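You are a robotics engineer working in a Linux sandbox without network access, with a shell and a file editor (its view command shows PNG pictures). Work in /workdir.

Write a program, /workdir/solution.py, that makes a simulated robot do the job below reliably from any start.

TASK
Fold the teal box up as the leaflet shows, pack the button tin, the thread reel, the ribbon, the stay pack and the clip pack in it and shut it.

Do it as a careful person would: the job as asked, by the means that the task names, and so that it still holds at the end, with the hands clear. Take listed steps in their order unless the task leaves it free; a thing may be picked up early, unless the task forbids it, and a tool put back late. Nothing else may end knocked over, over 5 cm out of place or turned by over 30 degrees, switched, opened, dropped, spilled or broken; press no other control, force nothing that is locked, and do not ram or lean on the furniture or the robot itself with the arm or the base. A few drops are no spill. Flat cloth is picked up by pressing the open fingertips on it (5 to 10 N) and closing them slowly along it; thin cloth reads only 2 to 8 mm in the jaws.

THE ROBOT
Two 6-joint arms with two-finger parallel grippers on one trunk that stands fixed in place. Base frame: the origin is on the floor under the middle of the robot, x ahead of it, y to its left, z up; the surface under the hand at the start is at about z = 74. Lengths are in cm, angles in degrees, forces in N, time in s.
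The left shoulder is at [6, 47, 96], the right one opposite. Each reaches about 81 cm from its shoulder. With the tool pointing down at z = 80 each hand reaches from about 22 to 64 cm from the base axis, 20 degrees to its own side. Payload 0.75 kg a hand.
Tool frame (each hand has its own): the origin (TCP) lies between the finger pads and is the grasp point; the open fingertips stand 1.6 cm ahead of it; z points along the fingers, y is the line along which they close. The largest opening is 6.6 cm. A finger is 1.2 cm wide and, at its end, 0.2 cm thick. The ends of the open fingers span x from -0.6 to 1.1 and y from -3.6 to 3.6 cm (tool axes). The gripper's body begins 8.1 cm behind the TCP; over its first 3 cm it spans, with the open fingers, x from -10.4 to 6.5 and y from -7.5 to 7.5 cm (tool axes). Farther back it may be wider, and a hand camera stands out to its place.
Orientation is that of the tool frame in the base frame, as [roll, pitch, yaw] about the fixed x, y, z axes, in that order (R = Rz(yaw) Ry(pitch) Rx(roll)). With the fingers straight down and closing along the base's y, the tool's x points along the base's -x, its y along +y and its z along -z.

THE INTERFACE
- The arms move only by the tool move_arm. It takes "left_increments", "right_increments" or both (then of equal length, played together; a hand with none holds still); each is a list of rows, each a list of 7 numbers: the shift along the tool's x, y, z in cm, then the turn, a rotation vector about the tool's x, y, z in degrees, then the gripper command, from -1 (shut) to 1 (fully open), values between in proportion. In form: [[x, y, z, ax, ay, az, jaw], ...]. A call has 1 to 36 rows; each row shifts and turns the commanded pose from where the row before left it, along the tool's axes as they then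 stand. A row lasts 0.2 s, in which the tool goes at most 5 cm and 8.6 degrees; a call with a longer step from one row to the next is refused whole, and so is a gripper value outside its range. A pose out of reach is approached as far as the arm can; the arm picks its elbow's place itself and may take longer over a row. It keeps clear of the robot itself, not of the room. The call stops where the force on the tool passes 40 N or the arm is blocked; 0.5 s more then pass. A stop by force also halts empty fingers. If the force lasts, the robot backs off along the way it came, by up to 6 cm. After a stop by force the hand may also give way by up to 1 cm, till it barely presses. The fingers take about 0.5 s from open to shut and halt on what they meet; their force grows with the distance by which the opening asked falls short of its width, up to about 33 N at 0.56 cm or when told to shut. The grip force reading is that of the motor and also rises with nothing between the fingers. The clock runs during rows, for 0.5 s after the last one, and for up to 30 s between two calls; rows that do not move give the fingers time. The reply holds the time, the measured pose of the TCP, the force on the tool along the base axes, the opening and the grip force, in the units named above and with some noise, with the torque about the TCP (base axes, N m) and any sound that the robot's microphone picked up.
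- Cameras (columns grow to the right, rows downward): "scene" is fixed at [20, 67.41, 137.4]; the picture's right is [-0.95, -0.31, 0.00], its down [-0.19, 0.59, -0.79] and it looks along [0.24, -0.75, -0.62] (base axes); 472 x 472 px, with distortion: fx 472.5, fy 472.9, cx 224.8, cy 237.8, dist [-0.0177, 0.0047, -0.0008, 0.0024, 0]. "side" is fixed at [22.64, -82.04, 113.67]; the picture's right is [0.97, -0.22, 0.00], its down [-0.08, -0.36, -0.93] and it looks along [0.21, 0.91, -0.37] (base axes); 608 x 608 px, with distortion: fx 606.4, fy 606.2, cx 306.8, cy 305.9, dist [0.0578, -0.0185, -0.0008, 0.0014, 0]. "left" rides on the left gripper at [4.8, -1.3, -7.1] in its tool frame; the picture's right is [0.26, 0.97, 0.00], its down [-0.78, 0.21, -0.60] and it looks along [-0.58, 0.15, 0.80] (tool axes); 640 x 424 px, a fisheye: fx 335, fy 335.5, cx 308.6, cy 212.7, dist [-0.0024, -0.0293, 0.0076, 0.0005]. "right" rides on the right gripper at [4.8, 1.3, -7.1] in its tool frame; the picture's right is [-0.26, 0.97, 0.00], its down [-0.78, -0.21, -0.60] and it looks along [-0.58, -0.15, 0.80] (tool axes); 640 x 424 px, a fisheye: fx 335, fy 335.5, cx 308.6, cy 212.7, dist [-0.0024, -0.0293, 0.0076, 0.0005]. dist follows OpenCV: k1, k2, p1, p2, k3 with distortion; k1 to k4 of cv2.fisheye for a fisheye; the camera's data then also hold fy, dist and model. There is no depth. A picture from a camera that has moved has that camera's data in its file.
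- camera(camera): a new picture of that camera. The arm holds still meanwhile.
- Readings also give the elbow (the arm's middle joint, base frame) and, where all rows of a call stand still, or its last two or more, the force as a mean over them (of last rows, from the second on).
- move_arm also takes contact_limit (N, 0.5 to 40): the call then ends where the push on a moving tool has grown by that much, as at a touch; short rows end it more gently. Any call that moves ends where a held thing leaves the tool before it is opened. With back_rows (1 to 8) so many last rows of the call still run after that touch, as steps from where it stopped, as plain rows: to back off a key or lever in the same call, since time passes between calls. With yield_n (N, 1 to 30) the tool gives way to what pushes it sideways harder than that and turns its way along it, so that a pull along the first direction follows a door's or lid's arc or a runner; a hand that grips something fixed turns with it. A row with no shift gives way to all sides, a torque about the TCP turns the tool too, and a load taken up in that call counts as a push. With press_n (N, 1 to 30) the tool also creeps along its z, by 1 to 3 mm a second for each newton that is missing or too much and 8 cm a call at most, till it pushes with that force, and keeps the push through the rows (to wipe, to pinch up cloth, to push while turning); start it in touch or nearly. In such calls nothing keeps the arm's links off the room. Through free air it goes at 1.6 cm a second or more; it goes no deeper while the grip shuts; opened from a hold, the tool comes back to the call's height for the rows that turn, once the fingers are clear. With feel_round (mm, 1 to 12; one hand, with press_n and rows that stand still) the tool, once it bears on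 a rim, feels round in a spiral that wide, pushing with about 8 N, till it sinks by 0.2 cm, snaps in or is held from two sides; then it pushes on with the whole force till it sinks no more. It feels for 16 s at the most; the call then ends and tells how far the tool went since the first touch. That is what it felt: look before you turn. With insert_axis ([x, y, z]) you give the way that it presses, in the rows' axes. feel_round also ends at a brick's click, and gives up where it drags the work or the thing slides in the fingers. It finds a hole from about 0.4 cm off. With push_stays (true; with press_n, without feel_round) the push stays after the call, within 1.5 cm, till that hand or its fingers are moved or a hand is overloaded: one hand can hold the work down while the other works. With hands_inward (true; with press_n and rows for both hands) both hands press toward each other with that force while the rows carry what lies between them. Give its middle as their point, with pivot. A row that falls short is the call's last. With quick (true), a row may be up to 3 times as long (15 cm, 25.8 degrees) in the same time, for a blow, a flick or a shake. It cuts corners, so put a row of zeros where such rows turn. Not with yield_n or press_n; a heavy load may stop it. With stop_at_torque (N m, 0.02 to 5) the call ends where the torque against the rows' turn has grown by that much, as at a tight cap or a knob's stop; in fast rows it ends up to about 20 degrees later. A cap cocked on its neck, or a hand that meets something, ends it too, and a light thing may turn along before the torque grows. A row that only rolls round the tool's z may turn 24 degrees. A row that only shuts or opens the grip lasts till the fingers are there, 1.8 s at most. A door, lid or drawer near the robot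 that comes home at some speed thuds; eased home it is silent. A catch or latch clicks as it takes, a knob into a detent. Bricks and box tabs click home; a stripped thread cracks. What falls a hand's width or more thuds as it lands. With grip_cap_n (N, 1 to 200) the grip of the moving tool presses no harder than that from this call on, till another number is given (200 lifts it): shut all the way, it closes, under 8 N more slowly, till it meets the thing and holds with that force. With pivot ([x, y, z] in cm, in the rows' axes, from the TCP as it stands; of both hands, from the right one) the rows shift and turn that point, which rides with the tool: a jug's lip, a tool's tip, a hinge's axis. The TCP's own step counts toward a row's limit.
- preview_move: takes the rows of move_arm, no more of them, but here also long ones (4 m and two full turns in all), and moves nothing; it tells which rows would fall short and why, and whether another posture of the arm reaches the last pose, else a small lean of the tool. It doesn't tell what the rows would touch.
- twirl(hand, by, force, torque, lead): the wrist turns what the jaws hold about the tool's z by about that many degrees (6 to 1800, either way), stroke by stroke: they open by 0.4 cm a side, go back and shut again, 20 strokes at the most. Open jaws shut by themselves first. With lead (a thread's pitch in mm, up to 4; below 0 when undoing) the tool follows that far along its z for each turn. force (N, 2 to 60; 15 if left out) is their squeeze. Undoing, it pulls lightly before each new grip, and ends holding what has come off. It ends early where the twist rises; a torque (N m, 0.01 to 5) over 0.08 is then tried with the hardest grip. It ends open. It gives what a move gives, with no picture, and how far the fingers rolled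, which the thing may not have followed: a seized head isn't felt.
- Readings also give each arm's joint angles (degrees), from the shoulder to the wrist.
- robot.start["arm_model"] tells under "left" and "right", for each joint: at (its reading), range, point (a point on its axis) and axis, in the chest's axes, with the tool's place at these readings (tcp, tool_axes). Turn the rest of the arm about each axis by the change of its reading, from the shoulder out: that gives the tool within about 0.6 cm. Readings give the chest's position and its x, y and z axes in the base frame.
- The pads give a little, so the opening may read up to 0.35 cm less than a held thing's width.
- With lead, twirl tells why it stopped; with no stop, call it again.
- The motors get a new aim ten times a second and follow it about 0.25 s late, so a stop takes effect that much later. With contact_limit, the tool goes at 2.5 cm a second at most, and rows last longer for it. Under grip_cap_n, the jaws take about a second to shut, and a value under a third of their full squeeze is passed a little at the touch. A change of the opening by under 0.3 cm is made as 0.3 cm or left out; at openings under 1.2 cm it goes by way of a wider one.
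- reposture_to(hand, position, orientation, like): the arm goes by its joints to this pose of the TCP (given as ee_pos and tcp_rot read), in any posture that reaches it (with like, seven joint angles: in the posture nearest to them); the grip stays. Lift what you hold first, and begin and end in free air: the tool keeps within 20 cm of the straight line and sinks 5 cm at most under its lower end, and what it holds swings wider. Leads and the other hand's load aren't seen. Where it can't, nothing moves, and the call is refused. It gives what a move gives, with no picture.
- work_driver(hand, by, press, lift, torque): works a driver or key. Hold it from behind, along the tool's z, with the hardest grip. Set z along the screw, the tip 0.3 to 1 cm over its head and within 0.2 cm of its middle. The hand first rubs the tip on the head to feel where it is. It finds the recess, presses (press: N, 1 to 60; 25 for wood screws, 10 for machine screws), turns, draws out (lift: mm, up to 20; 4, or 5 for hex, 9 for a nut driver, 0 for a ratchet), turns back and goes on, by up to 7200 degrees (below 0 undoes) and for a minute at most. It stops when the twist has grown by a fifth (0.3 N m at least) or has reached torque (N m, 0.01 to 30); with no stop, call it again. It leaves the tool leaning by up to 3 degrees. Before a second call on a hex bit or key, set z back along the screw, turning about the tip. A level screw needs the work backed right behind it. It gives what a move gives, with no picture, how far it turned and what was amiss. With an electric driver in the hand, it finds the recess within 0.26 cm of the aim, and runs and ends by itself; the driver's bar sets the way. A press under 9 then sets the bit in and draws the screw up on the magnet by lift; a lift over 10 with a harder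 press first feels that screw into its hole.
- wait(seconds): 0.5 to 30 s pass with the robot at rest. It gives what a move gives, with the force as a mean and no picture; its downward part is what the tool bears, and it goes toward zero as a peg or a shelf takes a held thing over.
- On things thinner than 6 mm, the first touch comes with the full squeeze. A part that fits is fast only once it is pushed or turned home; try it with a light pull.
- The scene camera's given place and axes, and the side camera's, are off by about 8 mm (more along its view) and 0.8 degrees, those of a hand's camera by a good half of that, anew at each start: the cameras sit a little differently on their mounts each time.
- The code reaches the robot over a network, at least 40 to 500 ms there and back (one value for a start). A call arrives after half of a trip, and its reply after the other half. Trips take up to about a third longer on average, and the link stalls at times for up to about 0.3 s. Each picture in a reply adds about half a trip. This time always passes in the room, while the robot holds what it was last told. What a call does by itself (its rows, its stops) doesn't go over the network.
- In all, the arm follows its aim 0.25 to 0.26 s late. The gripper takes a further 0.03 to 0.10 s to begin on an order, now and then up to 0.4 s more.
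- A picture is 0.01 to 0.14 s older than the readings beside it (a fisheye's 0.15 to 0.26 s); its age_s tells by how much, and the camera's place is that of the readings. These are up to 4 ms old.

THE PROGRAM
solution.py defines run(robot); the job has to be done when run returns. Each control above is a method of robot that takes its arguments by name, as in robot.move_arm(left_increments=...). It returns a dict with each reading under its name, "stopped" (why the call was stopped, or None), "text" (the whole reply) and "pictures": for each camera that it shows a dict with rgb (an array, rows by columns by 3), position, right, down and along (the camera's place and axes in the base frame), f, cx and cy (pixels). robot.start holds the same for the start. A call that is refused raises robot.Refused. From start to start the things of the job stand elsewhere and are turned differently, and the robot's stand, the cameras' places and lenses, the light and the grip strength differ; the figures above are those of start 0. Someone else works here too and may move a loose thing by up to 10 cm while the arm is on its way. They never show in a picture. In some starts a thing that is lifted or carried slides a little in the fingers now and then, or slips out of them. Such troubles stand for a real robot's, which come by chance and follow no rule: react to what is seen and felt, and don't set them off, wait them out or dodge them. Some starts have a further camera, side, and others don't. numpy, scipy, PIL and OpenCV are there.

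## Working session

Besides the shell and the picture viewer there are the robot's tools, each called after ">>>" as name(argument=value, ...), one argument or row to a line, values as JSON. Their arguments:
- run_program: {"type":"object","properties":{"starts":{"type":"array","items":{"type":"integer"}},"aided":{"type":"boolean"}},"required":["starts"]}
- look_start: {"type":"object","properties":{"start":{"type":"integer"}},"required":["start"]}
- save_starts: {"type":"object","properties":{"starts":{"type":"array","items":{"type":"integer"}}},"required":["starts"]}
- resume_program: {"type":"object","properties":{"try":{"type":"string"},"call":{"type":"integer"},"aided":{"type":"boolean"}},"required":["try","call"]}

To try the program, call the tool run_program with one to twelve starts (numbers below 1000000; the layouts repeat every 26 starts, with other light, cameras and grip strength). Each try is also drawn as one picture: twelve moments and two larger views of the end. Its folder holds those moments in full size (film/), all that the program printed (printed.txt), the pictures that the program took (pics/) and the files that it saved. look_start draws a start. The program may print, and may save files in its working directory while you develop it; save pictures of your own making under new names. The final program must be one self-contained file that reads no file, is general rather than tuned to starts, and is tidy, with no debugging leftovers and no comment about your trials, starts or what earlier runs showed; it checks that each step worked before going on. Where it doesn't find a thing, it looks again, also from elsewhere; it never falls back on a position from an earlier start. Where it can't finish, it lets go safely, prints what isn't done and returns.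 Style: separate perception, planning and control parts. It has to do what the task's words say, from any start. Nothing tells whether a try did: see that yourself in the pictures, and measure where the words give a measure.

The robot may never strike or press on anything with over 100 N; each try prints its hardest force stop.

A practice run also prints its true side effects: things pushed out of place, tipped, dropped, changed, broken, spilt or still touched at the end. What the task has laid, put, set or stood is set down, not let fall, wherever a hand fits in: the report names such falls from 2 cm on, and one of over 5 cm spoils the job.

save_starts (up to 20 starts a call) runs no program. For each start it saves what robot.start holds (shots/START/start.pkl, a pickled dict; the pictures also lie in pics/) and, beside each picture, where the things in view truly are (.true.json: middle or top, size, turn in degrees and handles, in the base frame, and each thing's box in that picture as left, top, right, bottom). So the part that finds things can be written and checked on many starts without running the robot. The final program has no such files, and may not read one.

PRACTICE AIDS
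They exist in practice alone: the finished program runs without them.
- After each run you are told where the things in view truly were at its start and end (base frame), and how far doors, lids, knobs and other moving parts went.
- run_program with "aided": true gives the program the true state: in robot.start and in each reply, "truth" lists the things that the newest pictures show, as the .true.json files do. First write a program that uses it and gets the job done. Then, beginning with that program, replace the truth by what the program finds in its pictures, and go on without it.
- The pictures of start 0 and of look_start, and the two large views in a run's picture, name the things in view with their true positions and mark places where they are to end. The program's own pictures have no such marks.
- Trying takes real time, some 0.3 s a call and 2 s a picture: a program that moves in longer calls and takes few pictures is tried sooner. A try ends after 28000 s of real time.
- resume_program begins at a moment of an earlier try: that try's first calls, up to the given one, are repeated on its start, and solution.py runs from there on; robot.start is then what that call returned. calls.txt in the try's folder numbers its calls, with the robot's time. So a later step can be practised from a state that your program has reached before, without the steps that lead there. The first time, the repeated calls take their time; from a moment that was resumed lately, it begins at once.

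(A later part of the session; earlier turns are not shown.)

```bash
cd /workdir; cat src/p0_head.py src/p1_model.py
```

```text
"""Folds the teal box, packs the five trims into it and shuts it.

Parts: geometry, models of the arm and the box, perception, planning, control, and the job.
Lengths are in cm, angles in degrees and forces in N. The box frame has its origin under the
middle of the floor, y toward the lid and z up.
"""
import cv2
import numpy as np
from scipy.ndimage import map_coordinates, maximum_filter1d
from scipy.optimize import least_squares
from scipy.spatial.transform import Rotation


class Setback(Exception):
    """A step went wrong in a way that a new attempt may mend."""


class Unfinished(Exception):
    """A step could not be done."""


# ---------------------------------------------------------------- geometry

def unit(v):
    v = np.asarray(v, float)
    return v / (np.linalg.norm(v, axis=-1, keepdims=True) + 1e-12)


def dot(a, b):
    return (a * b).sum(-1)


def sin(a):
    return np.sin(np.radians(a))


def cos(a):
    return np.cos(np.radians(a))


def bearing(v):
    return np.degrees(np.arctan2(v[1], v[0]))


def heading(a):
    return np.array([cos(a), sin(a)])


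def rot(vector):
    return cv2.Rodrigues(np.radians(np.asarray(vector, float)))[0]


def rotvec(R):
    return Rotation.from_matrix(R).as_rotvec(degrees=True)


def pose(R=None, p=(0, 0, 0)):
    T = np.eye(4)
    if R is not None:
        T[:3, :3] = R
    T[:3, 3] = p
    return T


def planar(x, y, z, yaw):
    return pose(rot([0, 0, yaw]), (x, y, z))


def shifted(T, by):
    return pose(None, by) @ T


def inv(T):
    return pose(T[:3, :3].T, -T[:3, :3].T @ T[:3, 3])


def apply(T, points):
    return np.asarray(points, float) @ T[:3, :3].T + T[:3, 3]


def about(point, vector):
    """A turn by the rotation vector about the point."""
    R = rot(vector)
    return pose(R, point - R @ point)


def grid(*axes):
    return np.stack(np.meshgrid(*axes, indexing="ij"), -1).reshape(-1, len(axes))


# ---------------------------------------------------------------- models

TABLE = 74.0
CARD = 0.15     # half of the card's thickness
OPEN = 6.6      # widest opening of the jaws
TIP = 1.6       # the fingertips' lead over the TCP
TIP_EDGE = (-0.13, 0.36, 0.85)      # along the tool's x: one corner of a fingertip, its middle, the other
HANDS = {"left": 1, "right": -1}
SIDES = {"left": -1, "right": 1}


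class Kinematics:
    """The six-joint chain of one arm, with angles as the readings give them."""
    UPPER, FORE, HAND = 30.594, 30.0, 19.98
    LOW = np.array([-175, -104, 2, -170, -105, -170.0])
    HIGH = np.array([175, 70, 178, 170, 124, 170.0])
    TOOL = np.array([[0, 0, 1.0], [0, 1, 0], [-1, 0, 0]])

    def __init__(self, hand):
        self.sign = HANDS[hand]
        self.shoulder = np.array([6.0, 47.0 * self.sign, 96.0])

    def chain(self, q):
        """The tool's pose, the joints' axes and a point on each."""
        s = self.sign
        upper = rot([0, 0, -s * q[0]]) @ rot([0, q[1], 0])
        elbow = self.shoulder + upper @ [6.0, 0, 30.0]
        fore = upper @ rot([0, q[2] - 90, 0])
        wrist = elbow + fore[:, 0] * self.FORE
        hand = fore @ rot([-s * q[3], 0, 0]) @ rot([0, q[4], 0])
        T = pose(hand @ rot([-s * q[5], 0, 0]) @ self.TOOL, wrist + hand[:, 0] * self.HAND)
        axes = np.array([[0, 0, -s], upper[:, 1], upper[:, 1], -s * fore[:, 0], hand[:, 1], -s * hand[:, 0]])
        return T, axes, np.array([self.shoulder, self.shoulder, elbow, wrist, wrist, wrist])

    def forward(self, q):
        return self.chain(q)[0]

    def span(self, T):
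        """From the shoulder to the wrist."""
        return T[:3, 3] - T[:3, 2] * self.HAND - self.shoulder

    def inverse(self, T):
        """Joint angles with the elbow up and the wrist bent forward."""
        s, w = self.sign, self.span(T)
        d = np.linalg.norm(w)
        if d > self.UPPER + self.FORE - 0.05:
            raise Setback("a place is out of reach")
        rise = np.degrees(np.arcsin(w[2] / d))
        at_shoulder = np.degrees(np.arccos((self.UPPER ** 2 + d * d - self.FORE ** 2) / (2 * self.UPPER * d)))
        at_wrist = np.degrees(np.arccos((self.FORE ** 2 + d * d - self.UPPER ** 2) / (2 * self.FORE * d)))
        q1 = 78.69 - rise - at_shoulder
        q2 = 90 - q1 - rise + at_wrist
        fore = rot([0, 0, bearing(w)]) @ rot([0, q1 + q2 - 90, 0])
        e = Rotation.from_matrix(fore.T @ T[:3, :3] @ self.TOOL.T).as_euler("XYX", degrees=True)
        return np.array([-s * bearing(w), q1, q2, -s * e[0], e[1], -s * e[2]])

    def ease(self, poses):
        """How far a run of poses stays from the joints' limits, a straight wrist and full stretch."""
        stretch = max(np.linalg.norm(self.span(T)) for T in poses)
        if stretch > 60:
            return -stretch
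        q = np.array([self.inverse(T) for T in poses])
        if len(q) > 1 and np.abs(np.diff(q, axis=0)).max() > 150:
            return -50.0
        return min((q - self.LOW).min(), (self.HIGH - q).min(), 2 * (q[:, 4].min() - 14), 5 * (60 - stretch))


def blank_panels():
    """Each panel of the flat blank: its parent, a point on its crease, the way outward, its outline."""
    def whole(half):
        return half + [(-x, y) for x, y in reversed(half)]

    inner = [(3.3, -17.05), (3.9, -17.36), (6.8, -17.36), (7.4, -17.05), (9.11, -17.05), (9.38, -12.83)]
    panels = {
        "floor": (None, (0, 0), (0, 0), whole([(9.65, -7.66), (9.65, 7.66)])),
        "front wall": ("floor", (0, -7.66), (0, -1), whole([(9.85, -12.17), (9.85, -7.66)])),
        "wall top": ("front wall", (0, -12.17), (0, -1), whole([(9.6, -12.83), (9.6, -12.17)])),
        "inner wall": ("wall top", (0, -12.83), (0, -1), whole(inner)),
        "back wall": ("floor", (0, 7.66), (0, 1), whole([(9.65, 7.66), (9.65, 12.15)])),
        "lid": ("back wall", (0, 12.15), (0, 1), whole([(9.2, 12.15), (9.2, 26.5)])),
        "flap": ("lid", (0, 26.5), (0, 1), whole([(8.65, 26.5), (7.5, 29.97)]))}
    for side, k in SIDES.items():
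        def mirrored(outline):
            return [(k * x, y) for x, y in outline][::k]

        panels[side + " side"] = ("floor", (9.65 * k, 0), (k, 0), mirrored(
            [(9.65, -7.32), (14.16, -7.32), (14.16, 7.32), (9.65, 7.32)]))
        panels[side + " front ear"] = (side + " side", (12 * k, -7.32), (0, -1), mirrored(
            [(10, -13.05), (13, -13.05), (13.97, -11.05), (13.97, -7.32), (10, -7.32)]))
        panels[side + " back ear"] = (side + " side", (12 * k, 7.32), (0, 1), mirrored(
            [(10, 7.32), (13.96, 7.32), (13.96, 10.45), (12.96, 12.45), (10, 12.45)]))
        panels[side + " wing"] = ("lid", (9.2 * k, 20), (k, 0), mirrored(
            [(9.2, 12.9), (9.8, 12.95), (10.7, 13.42), (11.75, 14.67), (12.85, 16.7), (12.85, 24.23), (9.2, 25.63)]))
    return panels


PANELS = blank_panels()
NAMES = list(PANELS)
SLOTS = [[(x, -7.12), (x, -6.68), (x + 3.5, -6.68), (x + 3.5, -7.12)] for x in (-7.1, 3.6)]


def carried(name):
    """The panel and all that hang on it."""
    return [name] + [n for child in NAMES if PANELS[child][0] == name for n in carried(child)]


def crease_of(name):
    """A point on the panel's crease and the axis about which it folds, in the flat blank."""
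    _, point, out, _ = PANELS[name]
    return np.array([*point, CARD]), np.array([out[1], -out[0], 0.0])


class Box:
    """The box's place and the angle of each crease."""

    def __init__(self, T, angles=None):
        self.T = T.copy()
        self.angles = dict(angles or dict.fromkeys(NAMES[1:], 0.0))

    def frames(self):
        """For each panel, the map from the flat blank to the base frame."""
        frames = {"floor": self.T}
        for name in NAMES[1:]:
            point, axis = crease_of(name)
            frames[name] = frames[PANELS[name][0]] @ about(point, axis * self.angles[name])
        return np.array(list(frames.values()))
```

```bash
cd /workdir; cat src/p2_see.py; cat dv.py
```

```text
# ---------------------------------------------------------------- perception: pictures

class View:
    """One picture with its camera's model; T is the camera's pose."""

    def __init__(self, picture):
        self.rgb = np.asarray(picture["rgb"]).astype(np.float32)
        axes = np.array([picture["right"], picture["down"], picture["along"]], float).T
        self.T = pose(Rotation.from_matrix(axes).as_matrix(), picture["position"])
        self.focal = np.array([picture["f"], picture.get("fy", picture["f"])], float)
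        self.centre = np.array([picture["cx"], picture["cy"]], float)
        self.dist = np.array(picture.get("dist", np.zeros(5)), float)
        self.fisheye = picture.get("model") == "fisheye"
        red, green, _ = cv2.split(cv2.GaussianBlur(self.rgb, (0, 0), 0.7))
        self.excess = green - red
        self.teal = self.excess / (green + red + 12)
        self.light = (green + red) / 2
        self.clear = np.ones(red.shape, np.float32)

    def project(self, points, T=None):
        x, y, z = np.moveaxis(apply(inv(self.T if T is None else T), points), -1, 0)
        k = self.dist
        if self.fisheye:
            r = np.hypot(x, y) + 1e-9
            t = np.minimum(np.arctan2(r, z), 1.5)
            s = t * np.polyval([*k[3::-1], 1], t * t) / r
            u, v = x * s, y * s
        else:
            z = np.maximum(z, 1e-3)
            x, y = np.clip(x / z, -1.5, 1.5), np.clip(y / z, -1.5, 1.5)
            r2 = x * x + y * y
            s = 1 + r2 * (k[0] + r2 * (k[1] + r2 * k[4]))
            u = x * s + 2 * k[2] * x * y + k[3] * (r2 + 2 * x * x)
            v = y * s + k[2] * (r2 + 2 * y * y) + 2 * k[3] * x * y
        return np.stack([u, v], -1) * self.focal + self.centre

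    def mask_fingers(self, tool, width):
        """Leave out what the camera's own fingers and the lens's rim hide."""
        for sign in (1, -1):
            hull = [(x, sign * (width / 2 + y), TIP - d) for d in np.linspace(0, 7.5, 16)
                    for x in (TIP_EDGE[0] - 0.345 * d, TIP_EDGE[2] + 0.207 * d) for y in (0.092 * d, 0.21 + 0.47 * d)]
            px = self.project(apply(tool, hull))
            cv2.fillConvexPoly(self.clear, cv2.convexHull(px.round().astype(np.int32)), 0)
        rows, columns = np.indices(self.clear.shape)
        self.clear[np.hypot(columns - self.centre[0], rows - self.centre[1]) > 0.97 * self.focal[0]] = 0
        self.clear = cv2.erode(self.clear, np.ones((7, 7), np.uint8))


def sample(image, px):
    return map_coordinates(image, [px[..., 1], px[..., 0]], order=1, cval=0.0)


def peak(values, steps, index):
    """For each row, the middle of the crest about the given index."""
    near = np.clip(index[:, None] + np.arange(-3, 4), 0, len(steps) - 1)
    crest = np.take_along_axis(values, near, 1)
    crest = np.maximum(crest - 0.6 * crest.max(1, keepdims=True), 0) + 1e-6
    return dot(crest, steps[near]) / crest.sum(1)


def fit_mount(view, nominal, width):
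    """The hand camera's pose in the tool frame, from the outline of the fingers in its picture."""
    lines = []
    for sign in (1, -1):
        low, high = (np.array([x, sign * width / 2, TIP]) for x in TIP_EDGE[::2])
        for start, along, spots, out in (
                (high + [0, sign * 0.21, 0], [0.207, sign * 0.415, -1], np.arange(0.3, 3.0, 0.15), [1, sign, 0.5]),
                (low, high - low, np.arange(0.15, 0.86, 0.07), [0, -sign, 1]),
                (low, [-0.345, sign * 0.092, -1], np.arange(0.3, 4.0, 0.2), [-1, -sign, 0])):
            lines += [(start + np.multiply(along, t), along, out) for t in spots]
    points, along, out = np.array(lines, float).transpose(1, 0, 2)

    def mount(x):
        return nominal @ pose(rot(x[3:]), x[:3])

    x = np.zeros(6)
    for reach in (40, 25, 12, 6, 3):
        px = view.project(points, mount(x))
        normal = unit(view.project(points + 0.01 * along, mount(x)) - px)[:, ::-1] * [-1, 1]
        normal *= np.sign(dot(normal, view.project(points + 0.01 * out, mount(x)) - px))[:, None]
        steps = np.arange(-reach - 3, reach + 3.01, 0.5)
        green = sample(view.rgb[..., 1], px[:, None] + steps[:, None] * normal[:, None])
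        dark = (green[:, :-12] < 0.7 * green[:, 12:]) & (green[:, :-12] < 85) & (green[:, :-12] > 0)
        rise = (green[:, 8:-4] + green[:, 7:-5] - green[:, 5:-7] - green[:, 4:-8]) * dark
        found = rise.max(1) > 25
        target = px + peak(rise, steps[6:-6], rise.argmax(1))[:, None] * normal
        fit = least_squares(lambda x: np.r_[dot(view.project(points, mount(x)) - target, normal)[found],
                                            x / [0.4, 0.4, 0.6, 0.3, 0.3, 0.3]],
                            x, loss="soft_l1", f_scale=reach / 5)
        x = fit.x
    return mount(x), np.sum(np.abs(fit.fun[:-6]) < 1) / len(points)


# ---------------------------------------------------------------- perception: the box

class Blank:
    """The flat blank as a raster of panel numbers, points along its edges and points on its faces."""
    CELL, ORIGIN = 0.05, np.array([-16.0, -19.0])

    def __init__(self):
        self.raster = np.full((1010, 640), -1, np.int16)
        outlines = [(i, np.array(PANELS[n][3], float)) for i, n in enumerate(NAMES)]
        for i, outline in outlines:
            cv2.fillPoly(self.raster, [((outline - self.ORIGIN) / self.CELL).round().astype(np.int32)], i)
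        edges = []
        for i, outline in outlines + [(0, np.array(slot)) for slot in SLOTS]:
            for a, b in zip(outline, np.roll(outline, -1, 0)):
                along, length = unit(b - a), np.linalg.norm(b - a)
                edges += [(i, *(a + along * t), CARD, along[1], -along[0], 0)
                          for t in np.arange(0.3, length - 0.2, 0.35)]
        edges = np.array(edges)
        self.owner, self.points, self.normals = edges[:, 0].astype(int), edges[:, 1:4], edges[:, 4:]
        beyond = self.panel_at(self.points + 0.09 * self.normals)
        self.creased = (beyond >= 0) & (beyond != self.owner)
        spots = grid(np.arange(-13.5, 14, 1.8), np.arange(-16.2, 30, 1.8), [CARD])
        self.spots = spots[self.panel_at(spots) >= 0]
        self.spot_owner = self.panel_at(self.spots)

    def panel_at(self, points):
        cells = np.clip((points[..., :2] - self.ORIGIN) / self.CELL + 0.5, 0, [639, 1009]).astype(int)
        return self.raster[cells[..., 1], cells[..., 0]]

    def cover(self, frames, eye, points, owner):
        """Where each sight line first meets another panel, as a share of the way to its point."""
        nearest = np.full(len(points), np.inf)
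        for i, T in enumerate(frames):
            start, rays = apply(inv(T), eye), (points - eye) @ T[:3, :3]
            share = (CARD - start[2]) / (rays[:, 2] + 1e-9)
            hit = (share > 0) & (owner != i) & (self.panel_at(start + share[:, None] * rays) == i)
            nearest[hit] = np.minimum(nearest, share)[hit]
        return nearest


BLANK = Blank()


def placed(frames, owner, points, shift=1):
    return np.einsum("nij,nj->ni", frames[owner, :3, :3], points) + shift * frames[owner, :3, 3]


class Outline:
    """The points of the box's edges at which a view should show a step from teal to something else."""

    def __init__(self, view, box, names=NAMES):
        pick = np.isin(BLANK.owner, [NAMES.index(n) for n in names])
        frames, owner, creased, eye = box.frames(), BLANK.owner[pick], BLANK.creased[pick], view.T[:3, 3]
        edge, out = placed(frames, owner, BLANK.points[pick]), placed(frames, owner, BLANK.normals[pick], 0)
        sight, face = unit(eye - edge), frames[owner, :3, 2]
        along = np.cross(face, out)
        across = unit(np.cross(along, sight))
        across *= np.sign(dot(across, out))[:, None]
        skin = CARD * face * np.sign(dot(face, sight))[:, None]
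        points = edge + np.where(creased[:, None], CARD * across, skin)
        behind = BLANK.cover(frames, eye, points + 0.2 * across, owner)
        cut_shows = ~creased & (dot(out, sight) > 0.4) & (behind > 1)
        px = view.project(points)
        keep = ((np.abs(dot(face, sight)) > 0.15) & (np.isinf(behind) | cut_shows) & (sample(view.clear, px) > 0.9)
                & (BLANK.cover(frames, eye, edge + skin - 0.25 * out, owner) > 1))
        self.view, self.owner, self.points, self.px = view, owner[keep], points[keep], px[keep]
        normal = unit(view.project(self.points + 0.01 * along[keep]) - self.px)[:, ::-1] * [-1, 1]
        gain = dot(view.project(self.points + 0.01 * across[keep]) - self.px, normal) / 0.01
        self.normal = normal * np.sign(gain)[:, None]
        self.pull = across[keep] * np.abs(gain)[:, None]     # pixels outward for a shift of the point

    def profile(self, image, steps):
        return sample(image, self.px[:, None] + steps[:, None] * self.normal[:, None])

    def evidence(self, reach):
        """From 0 to 1, how clearly teal ends at each whole pixel within reach across the edge."""
        steps = np.arange(-reach - 2, reach + 3)
        teal, clear = self.profile(self.view.teal, steps), self.profile(self.view.clear, steps)
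        inside, outside = teal[:, :-4], np.minimum(teal[:, 4:], teal[:, 3:-1])
        return np.clip((inside - outside - 0.08) / 0.12, 0, 1) * (inside > 0.18) * clear[:, :-4] * clear[:, 4:]

    def unhidden(self):
        """Points that no dark thing, such as an arm, stands in front of."""
        inside = self.px - 3 * self.normal
        return (sample(self.view.teal, inside) > 0.15) | (sample(self.view.light, inside) > 85)

    def offsets(self, reach):
        """How far outward the nearest such step lies in the picture; NaN where there is none."""
        steps = np.arange(-reach, reach + 0.1, 0.5)
        fall = self.profile(self.view.excess, steps - 0.75) - self.profile(self.view.excess, steps + 0.75)
        valid = maximum_filter1d(self.evidence(reach), 3, axis=1)[:, np.arange(len(steps)) // 2]
        crests = (fall >= maximum_filter1d(fall, 9, axis=1)) & (valid > 0.5) & (fall > 3)
        crests[:, [0, -1]] = False
        nearest = np.where(crests, np.abs(steps), np.inf).argmin(1)
        return np.where(crests.any(1), peak(fall, steps, nearest), np.nan)


def search_widely(views, box, reach, turn):
    """Move the box to where it covers most teal and least of anything else."""
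    spots = placed(box.frames(), BLANK.spot_owner, BLANK.spots)
    maps = [v.clear * np.where(v.teal > 0.2, 1.0, -1.0 * (v.light > 85)) for v in views]
    for step, reach, turn in ((1.5, reach, turn), (0.4, 1.6, 5)):
        shifts = grid(*[np.arange(-reach, reach + 0.01, step)] * 2, [0])
        turns = [about(box.T[:3, 3], [0, 0, a]) for a in np.arange(-turn, turn + 0.01, 3.2 * step)]
        scores = np.array([sum(sample(m, v.project(apply(T, spots) + shifts[:, None])).sum(1)
                               for v, m in zip(views, maps)) for T in turns])
        best_turn, best_shift = np.unravel_index((scores - 0.1 * np.linalg.norm(shifts, axis=1)).argmax(), scores.shape)
        move = shifted(turns[best_turn], shifts[best_shift])
        box.T, spots = move @ box.T, apply(move, spots)


def search_nearby(views, box, names, reach):
    """Move the box to where most edges of the named panels meet edges in the pictures."""
    for reach, blur in ((reach, 7), (0.4, 3)):
        outlines = [Outline(v, box, names) for v in views]
        points, pull = (np.concatenate([getattr(o, key) for o in outlines]) for key in ("points", "pull"))
        if len(points) < 10:
            return
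        middle = points.mean(0)
        span = np.linspace(-reach, reach, 17)
        moves = grid(span, span, 2.5 * span)
        gains = np.c_[pull[:, :2], np.radians(np.cross(points - middle, pull)[:, 2])]
        votes = maximum_filter1d(np.concatenate([o.evidence(80) for o in outlines]), blur, axis=1)
        cells = np.clip(moves @ gains.T + 80.5, 0, 160).astype(int)
        scores = votes[np.arange(len(points)), cells].sum(1) - 1.5 * np.linalg.norm(moves / [1, 1, 2.5], axis=1)
        x, y, yaw = moves[scores.argmax()]
        box.T = shifted(about(middle, [0, 0, yaw]), (x, y, 0)) @ box.T


def search_angle(views, box, name, low, high):
    """Set a crease to the angle at which the edges that it carries fit the pictures best."""
    def score(angle):
        outlines = [Outline(v, Box(box.T, {**box.angles, name: angle}), carried(name)) for v in views]
        return sum((o.evidence(2).max(1) - 0.3 * o.unhidden()).sum() for o in outlines)

    step = 1.0 if len(carried(name)) > 3 else 2.5
    box.angles[name] = max(np.arange(low, high + 0.01, step), key=lambda a: score(a) - 0.02 * abs(a - box.angles[name]))


def refine(views, box, place_doubt, angle_doubt, reaches=(6, 4, 3, 3)):
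    """Fit the box's pose and the doubted angles to the edges; gives the outlines and their offsets."""
    names = list(angle_doubt)
    doubt = np.r_[place_doubt, list(angle_doubt.values())] + 1e-6
    total = np.zeros(len(doubt))
    for reach in reaches:
        outlines = [Outline(v, box) for v in views]
        offsets = np.concatenate([o.offsets(reach) for o in outlines])
        found = np.isfinite(offsets)
        points, pull, owner = (np.concatenate([getattr(o, key) for o in outlines])[found]
                               for key in ("points", "pull", "owner"))
        columns, frames = [pull, np.radians(np.cross(points - box.T[:3, 3], pull))], box.frames()
        for name in names:
            T, (point, axis) = frames[NAMES.index(name)], crease_of(name)
            moved = np.isin(owner, [NAMES.index(n) for n in carried(name)])
            columns.append(np.radians(np.cross(points - apply(T, point), pull) @ (T[:3, :3] @ axis)) * moved)
        J, step = np.column_stack(columns), np.zeros(len(doubt))
        for _ in range(6):
            weighted = J.T / (1 + ((offsets[found] - J @ step) / (0.3 * reach)) ** 2) / 6
            step = np.linalg.solve(weighted @ J + np.diag(doubt ** -2), weighted @ offsets[found] - total / doubt ** 2)
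        total += step
        box.T = shifted(about(box.T[:3, 3], step[3:6]), step[:3]) @ box.T
        for name, change in zip(names, step[6:]):
            box.angles[name] += change
    outlines = [Outline(v, box) for v in views]
    return outlines, [o.offsets(3) for o in outlines]


def agreement(outlines, offsets, names=NAMES):
    """How many edge points of the named panels were found where expected, and what share that is."""
    hits = expected = 0
    for outline, offset in zip(outlines, offsets):
        own = np.isin(outline.owner, [NAMES.index(n) for n in names])
        hits += np.sum(own & (np.abs(offset) < 2))
        expected += np.sum(own & outline.unhidden())
    return hits, hits / max(expected, 1)


def track(views, box, unsure, reach=2.0):
    """A new estimate of the box; unsure gives the range of each angle that may have changed much."""
    box = Box(box.T, box.angles)
    moving = {n for name in unsure for n in carried(name)}
    search_nearby(views, box, [n for n in NAMES if n not in moving], reach)
    for name, (low, high) in unsure.items():
        search_angle(views, box, name, low, high)
    doubt = {name: 6.0 if name in unsure else 1.0 * (abs(angle) > 1) for name, angle in box.angles.items()}
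    return box, refine(views, box, (0.5, 0.5, 0, 0, 0, 1.5), doubt)


def calibrate(sightings, box):
    """The joints' offsets of each arm and the blank's pose, from hand pictures of the flat blank."""
    matches = []
    for arm, q, view in sightings:
        seen = Box(box.T)
        search_widely([view], seen, 4.5, 9.6)
        (outline,), (offset,) = refine([view], seen, (2, 2, 1, 3, 3, 4), {}, (30, 20, 12, 8, 5, 3, 3))
        good = np.abs(offset) < 1.5
        matches.append((arm, q, view, apply(inv(seen.T), outline.points[good]),
                        (outline.px + offset[:, None] * outline.normal)[good], outline.normal[good]))
    start = np.r_[box.T[:2, 3], TABLE, bearing(box.T[:2, 0]), np.zeros(12)]
    doubt = np.r_[5, 5, 0.15, 10, [0.7, 0.7, 0.7, 2, 1.5, 3] * 2]
    part = {"left": slice(4, 10), "right": slice(10, 16)}

    def misses(x):
        return [dot(view.project(apply(planar(*x[:4]), points), arm.kin.forward(q + x[part[arm.hand]]) @ arm.mount)
                    - target, normal) for arm, q, view, points, target, normal in matches]

    x = least_squares(lambda x: np.r_[np.concatenate(misses(x)) / 3, (x - start) / doubt], start, loss="soft_l1").x
    return Box(planar(*x[:4])), {hand: x[part[hand]] for hand in HANDS}, [np.sum(np.abs(m) < 2.5) for m in misses(x)]
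import pickle, json, sys, time, glob
for f in 'p0_head p1_model p2_see'.split(): exec(open('/workdir/src/%s.py'%f).read())
np.set_printoptions(precision=2, suppress=True, linewidth=200)
TN={'left wing':'left lid wing','right wing':'right lid wing','flap':'lid flap'}
def tbox(t, old=None):
    t=t['things'] if isinstance(t,dict) else t
    d={x['name']:x for x in t}
    b=Box(old.T if old else np.eye(4), old.angles if old else None)
    if 'teal box' in d: b.T=planar(*d['teal box']['centre'][:2],74,d['teal box']['yaw'])
    for n in NAMES[1:]:
        k='teal box '+TN.get(n,n)
        if k in d: b.angles[n]=d[k]['now']
    return b
def draw(v, box, name=None, z=1):
    im=(255*(v.rgb/255)**0.7*(0.6+0.4*v.clear[...,None])).astype(np.uint8)[...,::-1].copy()
    im=cv2.resize(im,None,fx=z,fy=z)
    o=Outline(v,box); off=o.offsets(3)
    for p,f in zip(o.px,off):
        cv2.circle(im,tuple(int(round((c+.5)*z-.5)) for c in p),1,(0,255,255) if abs(f)<2 else (0,0,255),-1)
    if name: cv2.imwrite(name,im)
    return im
def sheet(ims,name,cols=2):
    h=max(i.shape[0] for i in ims); w=max(i.shape[1] for i in ims)
    S=np.zeros((h*((len(ims)+cols-1)//cols),w*cols,3),np.uint8)
    for k,i in enumerate(ims): S[k//cols*h:k//cols*h+i.shape[0],k%cols*w:k%cols*w+i.shape[1]]=i
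    cv2.imwrite(name,S)
def tcp(r,h): return pose(Rotation.from_euler('xyz', r[h+'_tcp_rot'], degrees=True).as_matrix(), r[h+'_ee_pos'])
def brief(b): return '%.2f %.2f %.1f '%(*b.T[:2,3],bearing(b.T[:2,0]))+' '.join('%s%.1f'%(''.join(w[0] for w in n.split()).upper() if n!='flap' else 'FL',a) for n,a in b.angles.items() if abs(a)>.3)
```

```bash
cd /workdir; cat src/dev_rig.py
```

```text
import pickle
LOG = []
LAG = np.array([[0, 0, 0.1, 0], [-0.2, 1.35, 0.12, 0.7], [0, 0.42, 0.2, 0.2], [0, 0, 0.15, 0.2], [0, 0.2, 0.22, 0.1], [0, 0, 0.22, 0]])
WEIGHT = np.array([1, 8.8, 4.4, 0.8, 0.8, 1])
LAG_SD = np.array([[.08, 0, .06, 0], [.25, .25, .15, .2], [.2, .2, .12, .12], [.1, .2, .1, .1], [.1, .15, .1, .1], [.1, 0, .1, 0]])
KP = np.array([43, 265, 227, 40, 70, 30.])
CAL = {1: ([0.058, -0.061, -0.037, 0.078, 0.031, -2.759], [-0.387, -0.185, 0.366, 1.299, -0.847, 1.426],
           [[0.2591, -0.7769, -0.5739, 4.5398], [0.9659, 0.2084, 0.1539, -0.5631], [0.0, -0.5941, 0.8044, -6.0429], [0.0, 0.0, 0.0, 1.0]],
           [[-0.257, -0.7752, -0.577, 4.5711], [0.9664, -0.2064, -0.1531, 1.7366], [-0.0004, -0.597, 0.8022, -7.0121], [0.0, 0.0, 0.0, 1.0]])}
ABBR = {'left side': 'LS', 'right side': 'RS', 'left front ear': 'LFE', 'right front ear': 'RFE', 'left back ear': 'LBE', 'right back ear': 'RBE',
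        'front wall': 'FW', 'wall top': 'WT', 'inner wall': 'IW', 'back wall': 'BW', 'lid': 'LID', 'left lid wing': 'LW', 'right lid wing': 'RW', 'lid flap': 'FL'}


def tool(az, tilt, roll=0):
    """Tool pointing to azimuth az, tilted from straight down; roll 0 has the camera underneath/behind."""
    return rot([0, 0, az]) @ rot([0, 180 - tilt, 0]) @ rot([0, 0, roll])


def tip_at(R, p, off=(0.36, 0, 1.6)):
    return pose(R, np.asarray(p, float) - R @ np.asarray(off, float))


class Arm:
    def __init__(self, rig, side):
        self.rig, self.side, self.kin = rig, side, Kin(side)
        self.dq = np.zeros(6)
        self.mount = None
        self.cmd = self.raw()
        self.goal = self.q()
        self.lead = np.zeros(6)
        self.lag = LAG.copy()
        self.cov = np.array([np.diag(v**2) for v in LAG_SD])
        self.bias = np.zeros(6)
        self.force = np.zeros(3)
        self.point = np.array([0.36, 0, 1.6])
        self.stale = False
        self.jaw = rig.r[side + '_width'] / 3.3 - 1

    def raw(self):
        return tcp_of(self.rig.r, self.side)

    def q(self):
        """True joint angles."""
        q = np.delete(self.rig.r[self.side + '_joint angles'], 2)
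        T0, ax, pt = self.kin.chain(q)
        T = self.raw()
        J = np.c_[np.cross(ax, T0[:3, 3] - pt) * np.pi / 180 / 0.02, ax / 0.05].T
        e = np.r_[(T[:3, 3] - T0[:3, 3]) / 0.02, rotvec(T[:3, :3] @ T0[:3, :3].T) / 0.05]
        return q + np.linalg.solve(J.T @ J + np.eye(6) / 0.04**2, J.T @ e) + self.dq

    def now(self):
        return self.kin.fk(self.q())

    def ik(self, T, near=None):
        q = self.kin.ik(T, self.goal if near is None else near)
        if q is None:
            raise ValueError('out of reach %s %s' % (self.side, T[:3, 3]))
        return q

    def line(self, Ts, step=1.5, turn=6.0):
        qs, A, q = [], self.kin.fk(self.goal), self.goal
        for B in Ts:
            rv = rotvec(A[:3, :3].T @ B[:3, :3])
            n = max(1, int(np.ceil(max(np.linalg.norm(B[:3, 3] - A[:3, 3]) / step, np.linalg.norm(rv) / turn) - 1e-6)))
            for i in range(1, n + 1):
                q = self.ik(pose(A[:3, :3] @ rot(rv * i / n), A[:3, 3] + (B[:3, 3] - A[:3, 3]) * i / n), q)
                qs.append(q)
            A = B
        return qs

    def swing(self, T, step=3.0, turn=6.0):
        q1 = self.kin.ik(T)
        n = 1
        while True:
            qs = [self.goal + (q1 - self.goal) * i / n for i in range(n + 1)]
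            P = [self.kin.fk(q) for q in qs]
            worst = max(max(np.linalg.norm(b[:3, 3] - a[:3, 3]) / step, np.linalg.norm(rotvec(a[:3, :3].T @ b[:3, :3])) / turn) for a, b in zip(P, P[1:]))
            if worst <= 1:
                return qs[1:]
            n = max(n + 1, int(n * worst))

    def rows(self, qs, jaw=None):
        out = []
        jaws = np.broadcast_to(self.jaw if jaw is None else jaw, len(qs))
        for q, j in zip(qs, jaws):
            self.lead = np.clip(self.lead + (q - self.goal) / 0.15, -1, 1)
            self.goal = q
            T, ax, pt = self.kin.chain(q)
            torque = np.cross(ax, (apply(T, self.point) - pt) / 100) @ self.force
            self.push = np.degrees(torque / KP)
            F = self.features(q, torque)
            if self.force.any():
                F[:, 2:] *= 0.6
            self.off = (self.lag * F).sum(1) + self.bias
            B = self.kin.fk(q - self.dq - self.off + self.push)
            D = inv(self.cmd) @ B
            rv = rotvec(D[:3, :3])
            k = min(1, 8.5 / (np.linalg.norm(rv) + 1e-9), 4.9 / (np.linalg.norm(D[:3, 3]) + 1e-9))
            out.append([float(v) for v in (*D[:3, 3] * k, *rv * k, j)])
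            self.cmd = self.cmd @ pose(rot(rv * k), D[:3, 3] * k)
            self.jaw = float(j)
        return out

    def run(self, qs, jaw=None, hold=0, **kw):
        return self.rig.play({self.side: self.rows(list(qs) + [qs[-1]] * hold, jaw)}, **kw)

    def to(self, Ts, jaw=None, step=1.5, turn=6.0, hold=0, **kw):
        return self.run(self.line(Ts if isinstance(Ts, list) else [Ts], step, turn), jaw, hold, **kw)

    def fly(self, T, jaw=None):
        self.run(self.swing(T), jaw, hold=1)
        self.learn()

    def learn(self):
        if self.stale:
            return self.sync()
        F, e = self.features(self.goal), self.q() - self.goal
        LOG.append(('lag', self.side, F, e + self.off, self.goal.copy()))
        for j in np.flatnonzero(np.abs(self.lead) > 0.99):
            Pf = self.cov[j] @ F[j]
            k = Pf / (F[j] @ Pf + 0.12**2)
            self.lag[j] += k * np.clip(e[j], -1, 1)
            self.cov[j] += np.diag(LAG_SD[j]**2) * 0.03 - np.outer(k, Pf)

    def features(self, q, torque=0):
        T, ax, pt = self.kin.chain(q)
        mid = np.array([(pt[1] + pt[2]) / 2, (pt[2] + pt[3]) / 2, pt[3] + 8 * T[:3, 2]])
        m = np.array([[0, 0, 0], [.8, .9, 1], [0, .9, 1], [0, 0, 1], [0, 0, 1], [0, 0, 0]])
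        g = np.array([(np.cross(mid - pt[j], [0, 0, -1]) @ ax[j]) @ m[j] for j in range(6)]) / [1, 90, 45, 6, 6, 1]
        return np.c_[np.ones(6), g, -self.lead, -self.lead * np.abs(g - torque / WEIGHT)]

    def settle(self, tol=0.12, tries=3):
        for _ in range(tries):
            want = self.goal
            if np.linalg.norm(self.now()[:3, 3] - self.kin.fk(want)[:3, 3]) < tol:
                break
            self.learn()
            self.goal = self.q()
            self.run([want])

    def press(self, F, n=2):
        rows, F0 = [], self.force.copy()
        for i in range(1, n + 1):
            self.force = F0 + (np.asarray(F, float) - F0) * i / n
            rows += self.rows([self.goal])
        return self.rig.play({self.side: rows})

    def sync(self):
        T = self.raw()
        rpy = Rotation.from_matrix(T[:3, :3]).as_euler('xyz', degrees=True)
        self.rig.r = self.rig.robot.reposture_to(hand=self.side, position=[float(v) for v in T[:3, 3]], orientation=[float(v) for v in rpy], like=list(self.rig.r[self.side + '_joint angles']))
        self.cmd = T
        self.goal = self.q()
        self.stale = False

    def err(self):
        return self.now()[:3, 3] - self.kin.fk(self.goal)[:3, 3]


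class Rig:
    def __init__(self, robot):
        np.set_printoptions(precision=2, suppress=True, linewidth=200)
        self.robot = robot
        self.r = robot.start
        self.arm = {s: Arm(self, s) for s in ('left', 'right')}
        self.L, self.R = self.arm['left'], self.arm['right']
        self.calls = 0
        self.seen = {}

    def play(self, rows, **kw):
        n = max(len(v) for v in rows.values())
        for s in rows:
            rows[s] += [[0, 0, 0, 0, 0, 0, self.arm[s].jaw]] * (n - len(rows[s]))
        for i in range(0, n, 36):
            self.r = r = self.robot.move_arm(**{s + '_increments': v[i:i + 36] for s, v in rows.items()}, **kw)
            self.calls += 1
            extra = [l for l in r['text'].split('\n') if not l.startswith(('t:', 'left_', 'right_', 'chest', 'left joints', 'right joints', 'truth', 'stops so far'))]
            if extra:
                print('   !!', r['t'], extra)
            if r['stopped'] or 'out of reach' in r['text']:
                for s in rows:
                    a = self.arm[s]
                    a.cmd, a.goal = a.raw(), a.q()
                    a.lead *= 0
                    a.stale = True
                if 'out of reach' in r['text']:
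                    raise ValueError('short')
                return False
        for s in rows:
            a = self.arm[s]
            LOG.append(('move', s, a.goal.copy(), a.q(), a.lead.copy(), a.bias.copy(), a.cmd.copy(), r['t']))
        return True

    def snap(self, cam):
        r = self.robot.camera(camera=cam)
        self.calls += 1
        LOG.append(('pic', cam, r['pictures'][cam], {k: v for k, v in self.r.items() if k != 'pictures'}, r.get('truth')))
        if 'truth' in r:
            self.r['truth'] = r['truth']
        v = View(r['pictures'][cam])
        if cam in self.arm:
            a = self.arm[cam]
            v.C = inv(a.raw()) @ v.T
            v.q = a.q() - a.dq
            if a.mount is not None:
                v.T = a.now() @ a.mount
        return v

    def things(self):
        t = self.r['truth']
        self.seen.update({x['name']: x for x in (t['things'] if isinstance(t, dict) else t)})
        return self.seen

    def box(self):
        th = self.things()
        b = th['teal box']
        return pose(rot([0, 0, b['yaw']]), [*b['centre'][:2], 74])

    def say(self, tag, a=None):
        th = self.things()
        b = th.get('teal box', {})
        ang = ' '.join('%s%.1f' % (ABBR[n[9:]], t['now']) for n, t in th.items() if n[9:] in ABBR and abs(t['now']) > 0.25)
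        more = '' if a is None else 'tip %s err %s w %.2f' % (apply(inv(self.B) @ a.now(), [0.36, 0, 1.6]), self.B[:3, :3].T @ a.err(), self.r[a.side + '_width'])
        print('%s t%.0f' % (tag, self.r['t']), more, '| box', b.get('centre'), b.get('yaw'), b.get('tilt'), '|', ang)

    def calibrate(self, B):
        self.B = B
        for s, sg in (('left', 1), ('right', -1)):
            self.arm[s].sync()
        for s, sg in (('left', 1), ('right', -1)):
            a = self.arm[s]
            obs = []
            for az, tilt, roll, p in ((-50, 25, 0, (34, 6, 90)), (-25, 30, 60, (33, 3, 87)), (-85, 35, -60, (42, 8, 86))):
                a.fly(pose(tool(az * sg, tilt, roll * sg), [p[0], p[1] * sg + 2, p[2]]), 1)
                v = self.snap(s)
                if a.mount is None:
                    a.mount, e, n = fit_mount(v, v.C, 6.6)
                    v.T = a.now() @ a.mount
                T, i = fit_flat(v, B)
                obs.append((v, i))
            def res(x):
                return np.concatenate([((v.project(i['W'], a.kin.fk(v.q + x) @ a.mount) - i['tg']) * i['nn']).sum(1) / 3 for v, i in obs] + [x / [0.7, 0.7, 0.7, 2, 1.5, 3]])
            r = least_squares(res, np.zeros(6))
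            a.goal = a.goal + r.x
            a.dq = r.x
            print(s, 'dq', a.dq, 'rms', 3 * np.sqrt((r.fun**2).mean()), [i['n'] for v, i in obs], 'bias', a.bias)
            if s == 'left':
                a.fly(pose(tool(-50, 25, 0), [30, 26, 92]))
            else:
                a.fly(pose(tool(50, 25, 0), [32, -18, 92]))

    def preset(self, B, k, sync=True):
        self.B = B
        for a, dq, m in zip((self.L, self.R), CAL[k][:2], CAL[k][2:]):
            a.dq = np.array(dq); a.mount = np.array(m); a.goal = a.q()
            if sync:
                a.sync()

    def resume(self):
        self.preset(self.box(), 1, sync=False)
        for a in (self.L, self.R):
            if a.now()[2, 3] < 80:
                a.to(pose(None, (0, 0, 7)) @ a.now())
            a.sync()

    def save(self):
        pickle.dump(LOG, open('log.pkl', 'wb'))


def run(robot):
    g = Rig(robot)
    try:
        work(g)
    except Exception:
        import traceback
        print(traceback.format_exc()[-600:])
    finally:
        g.save()
```

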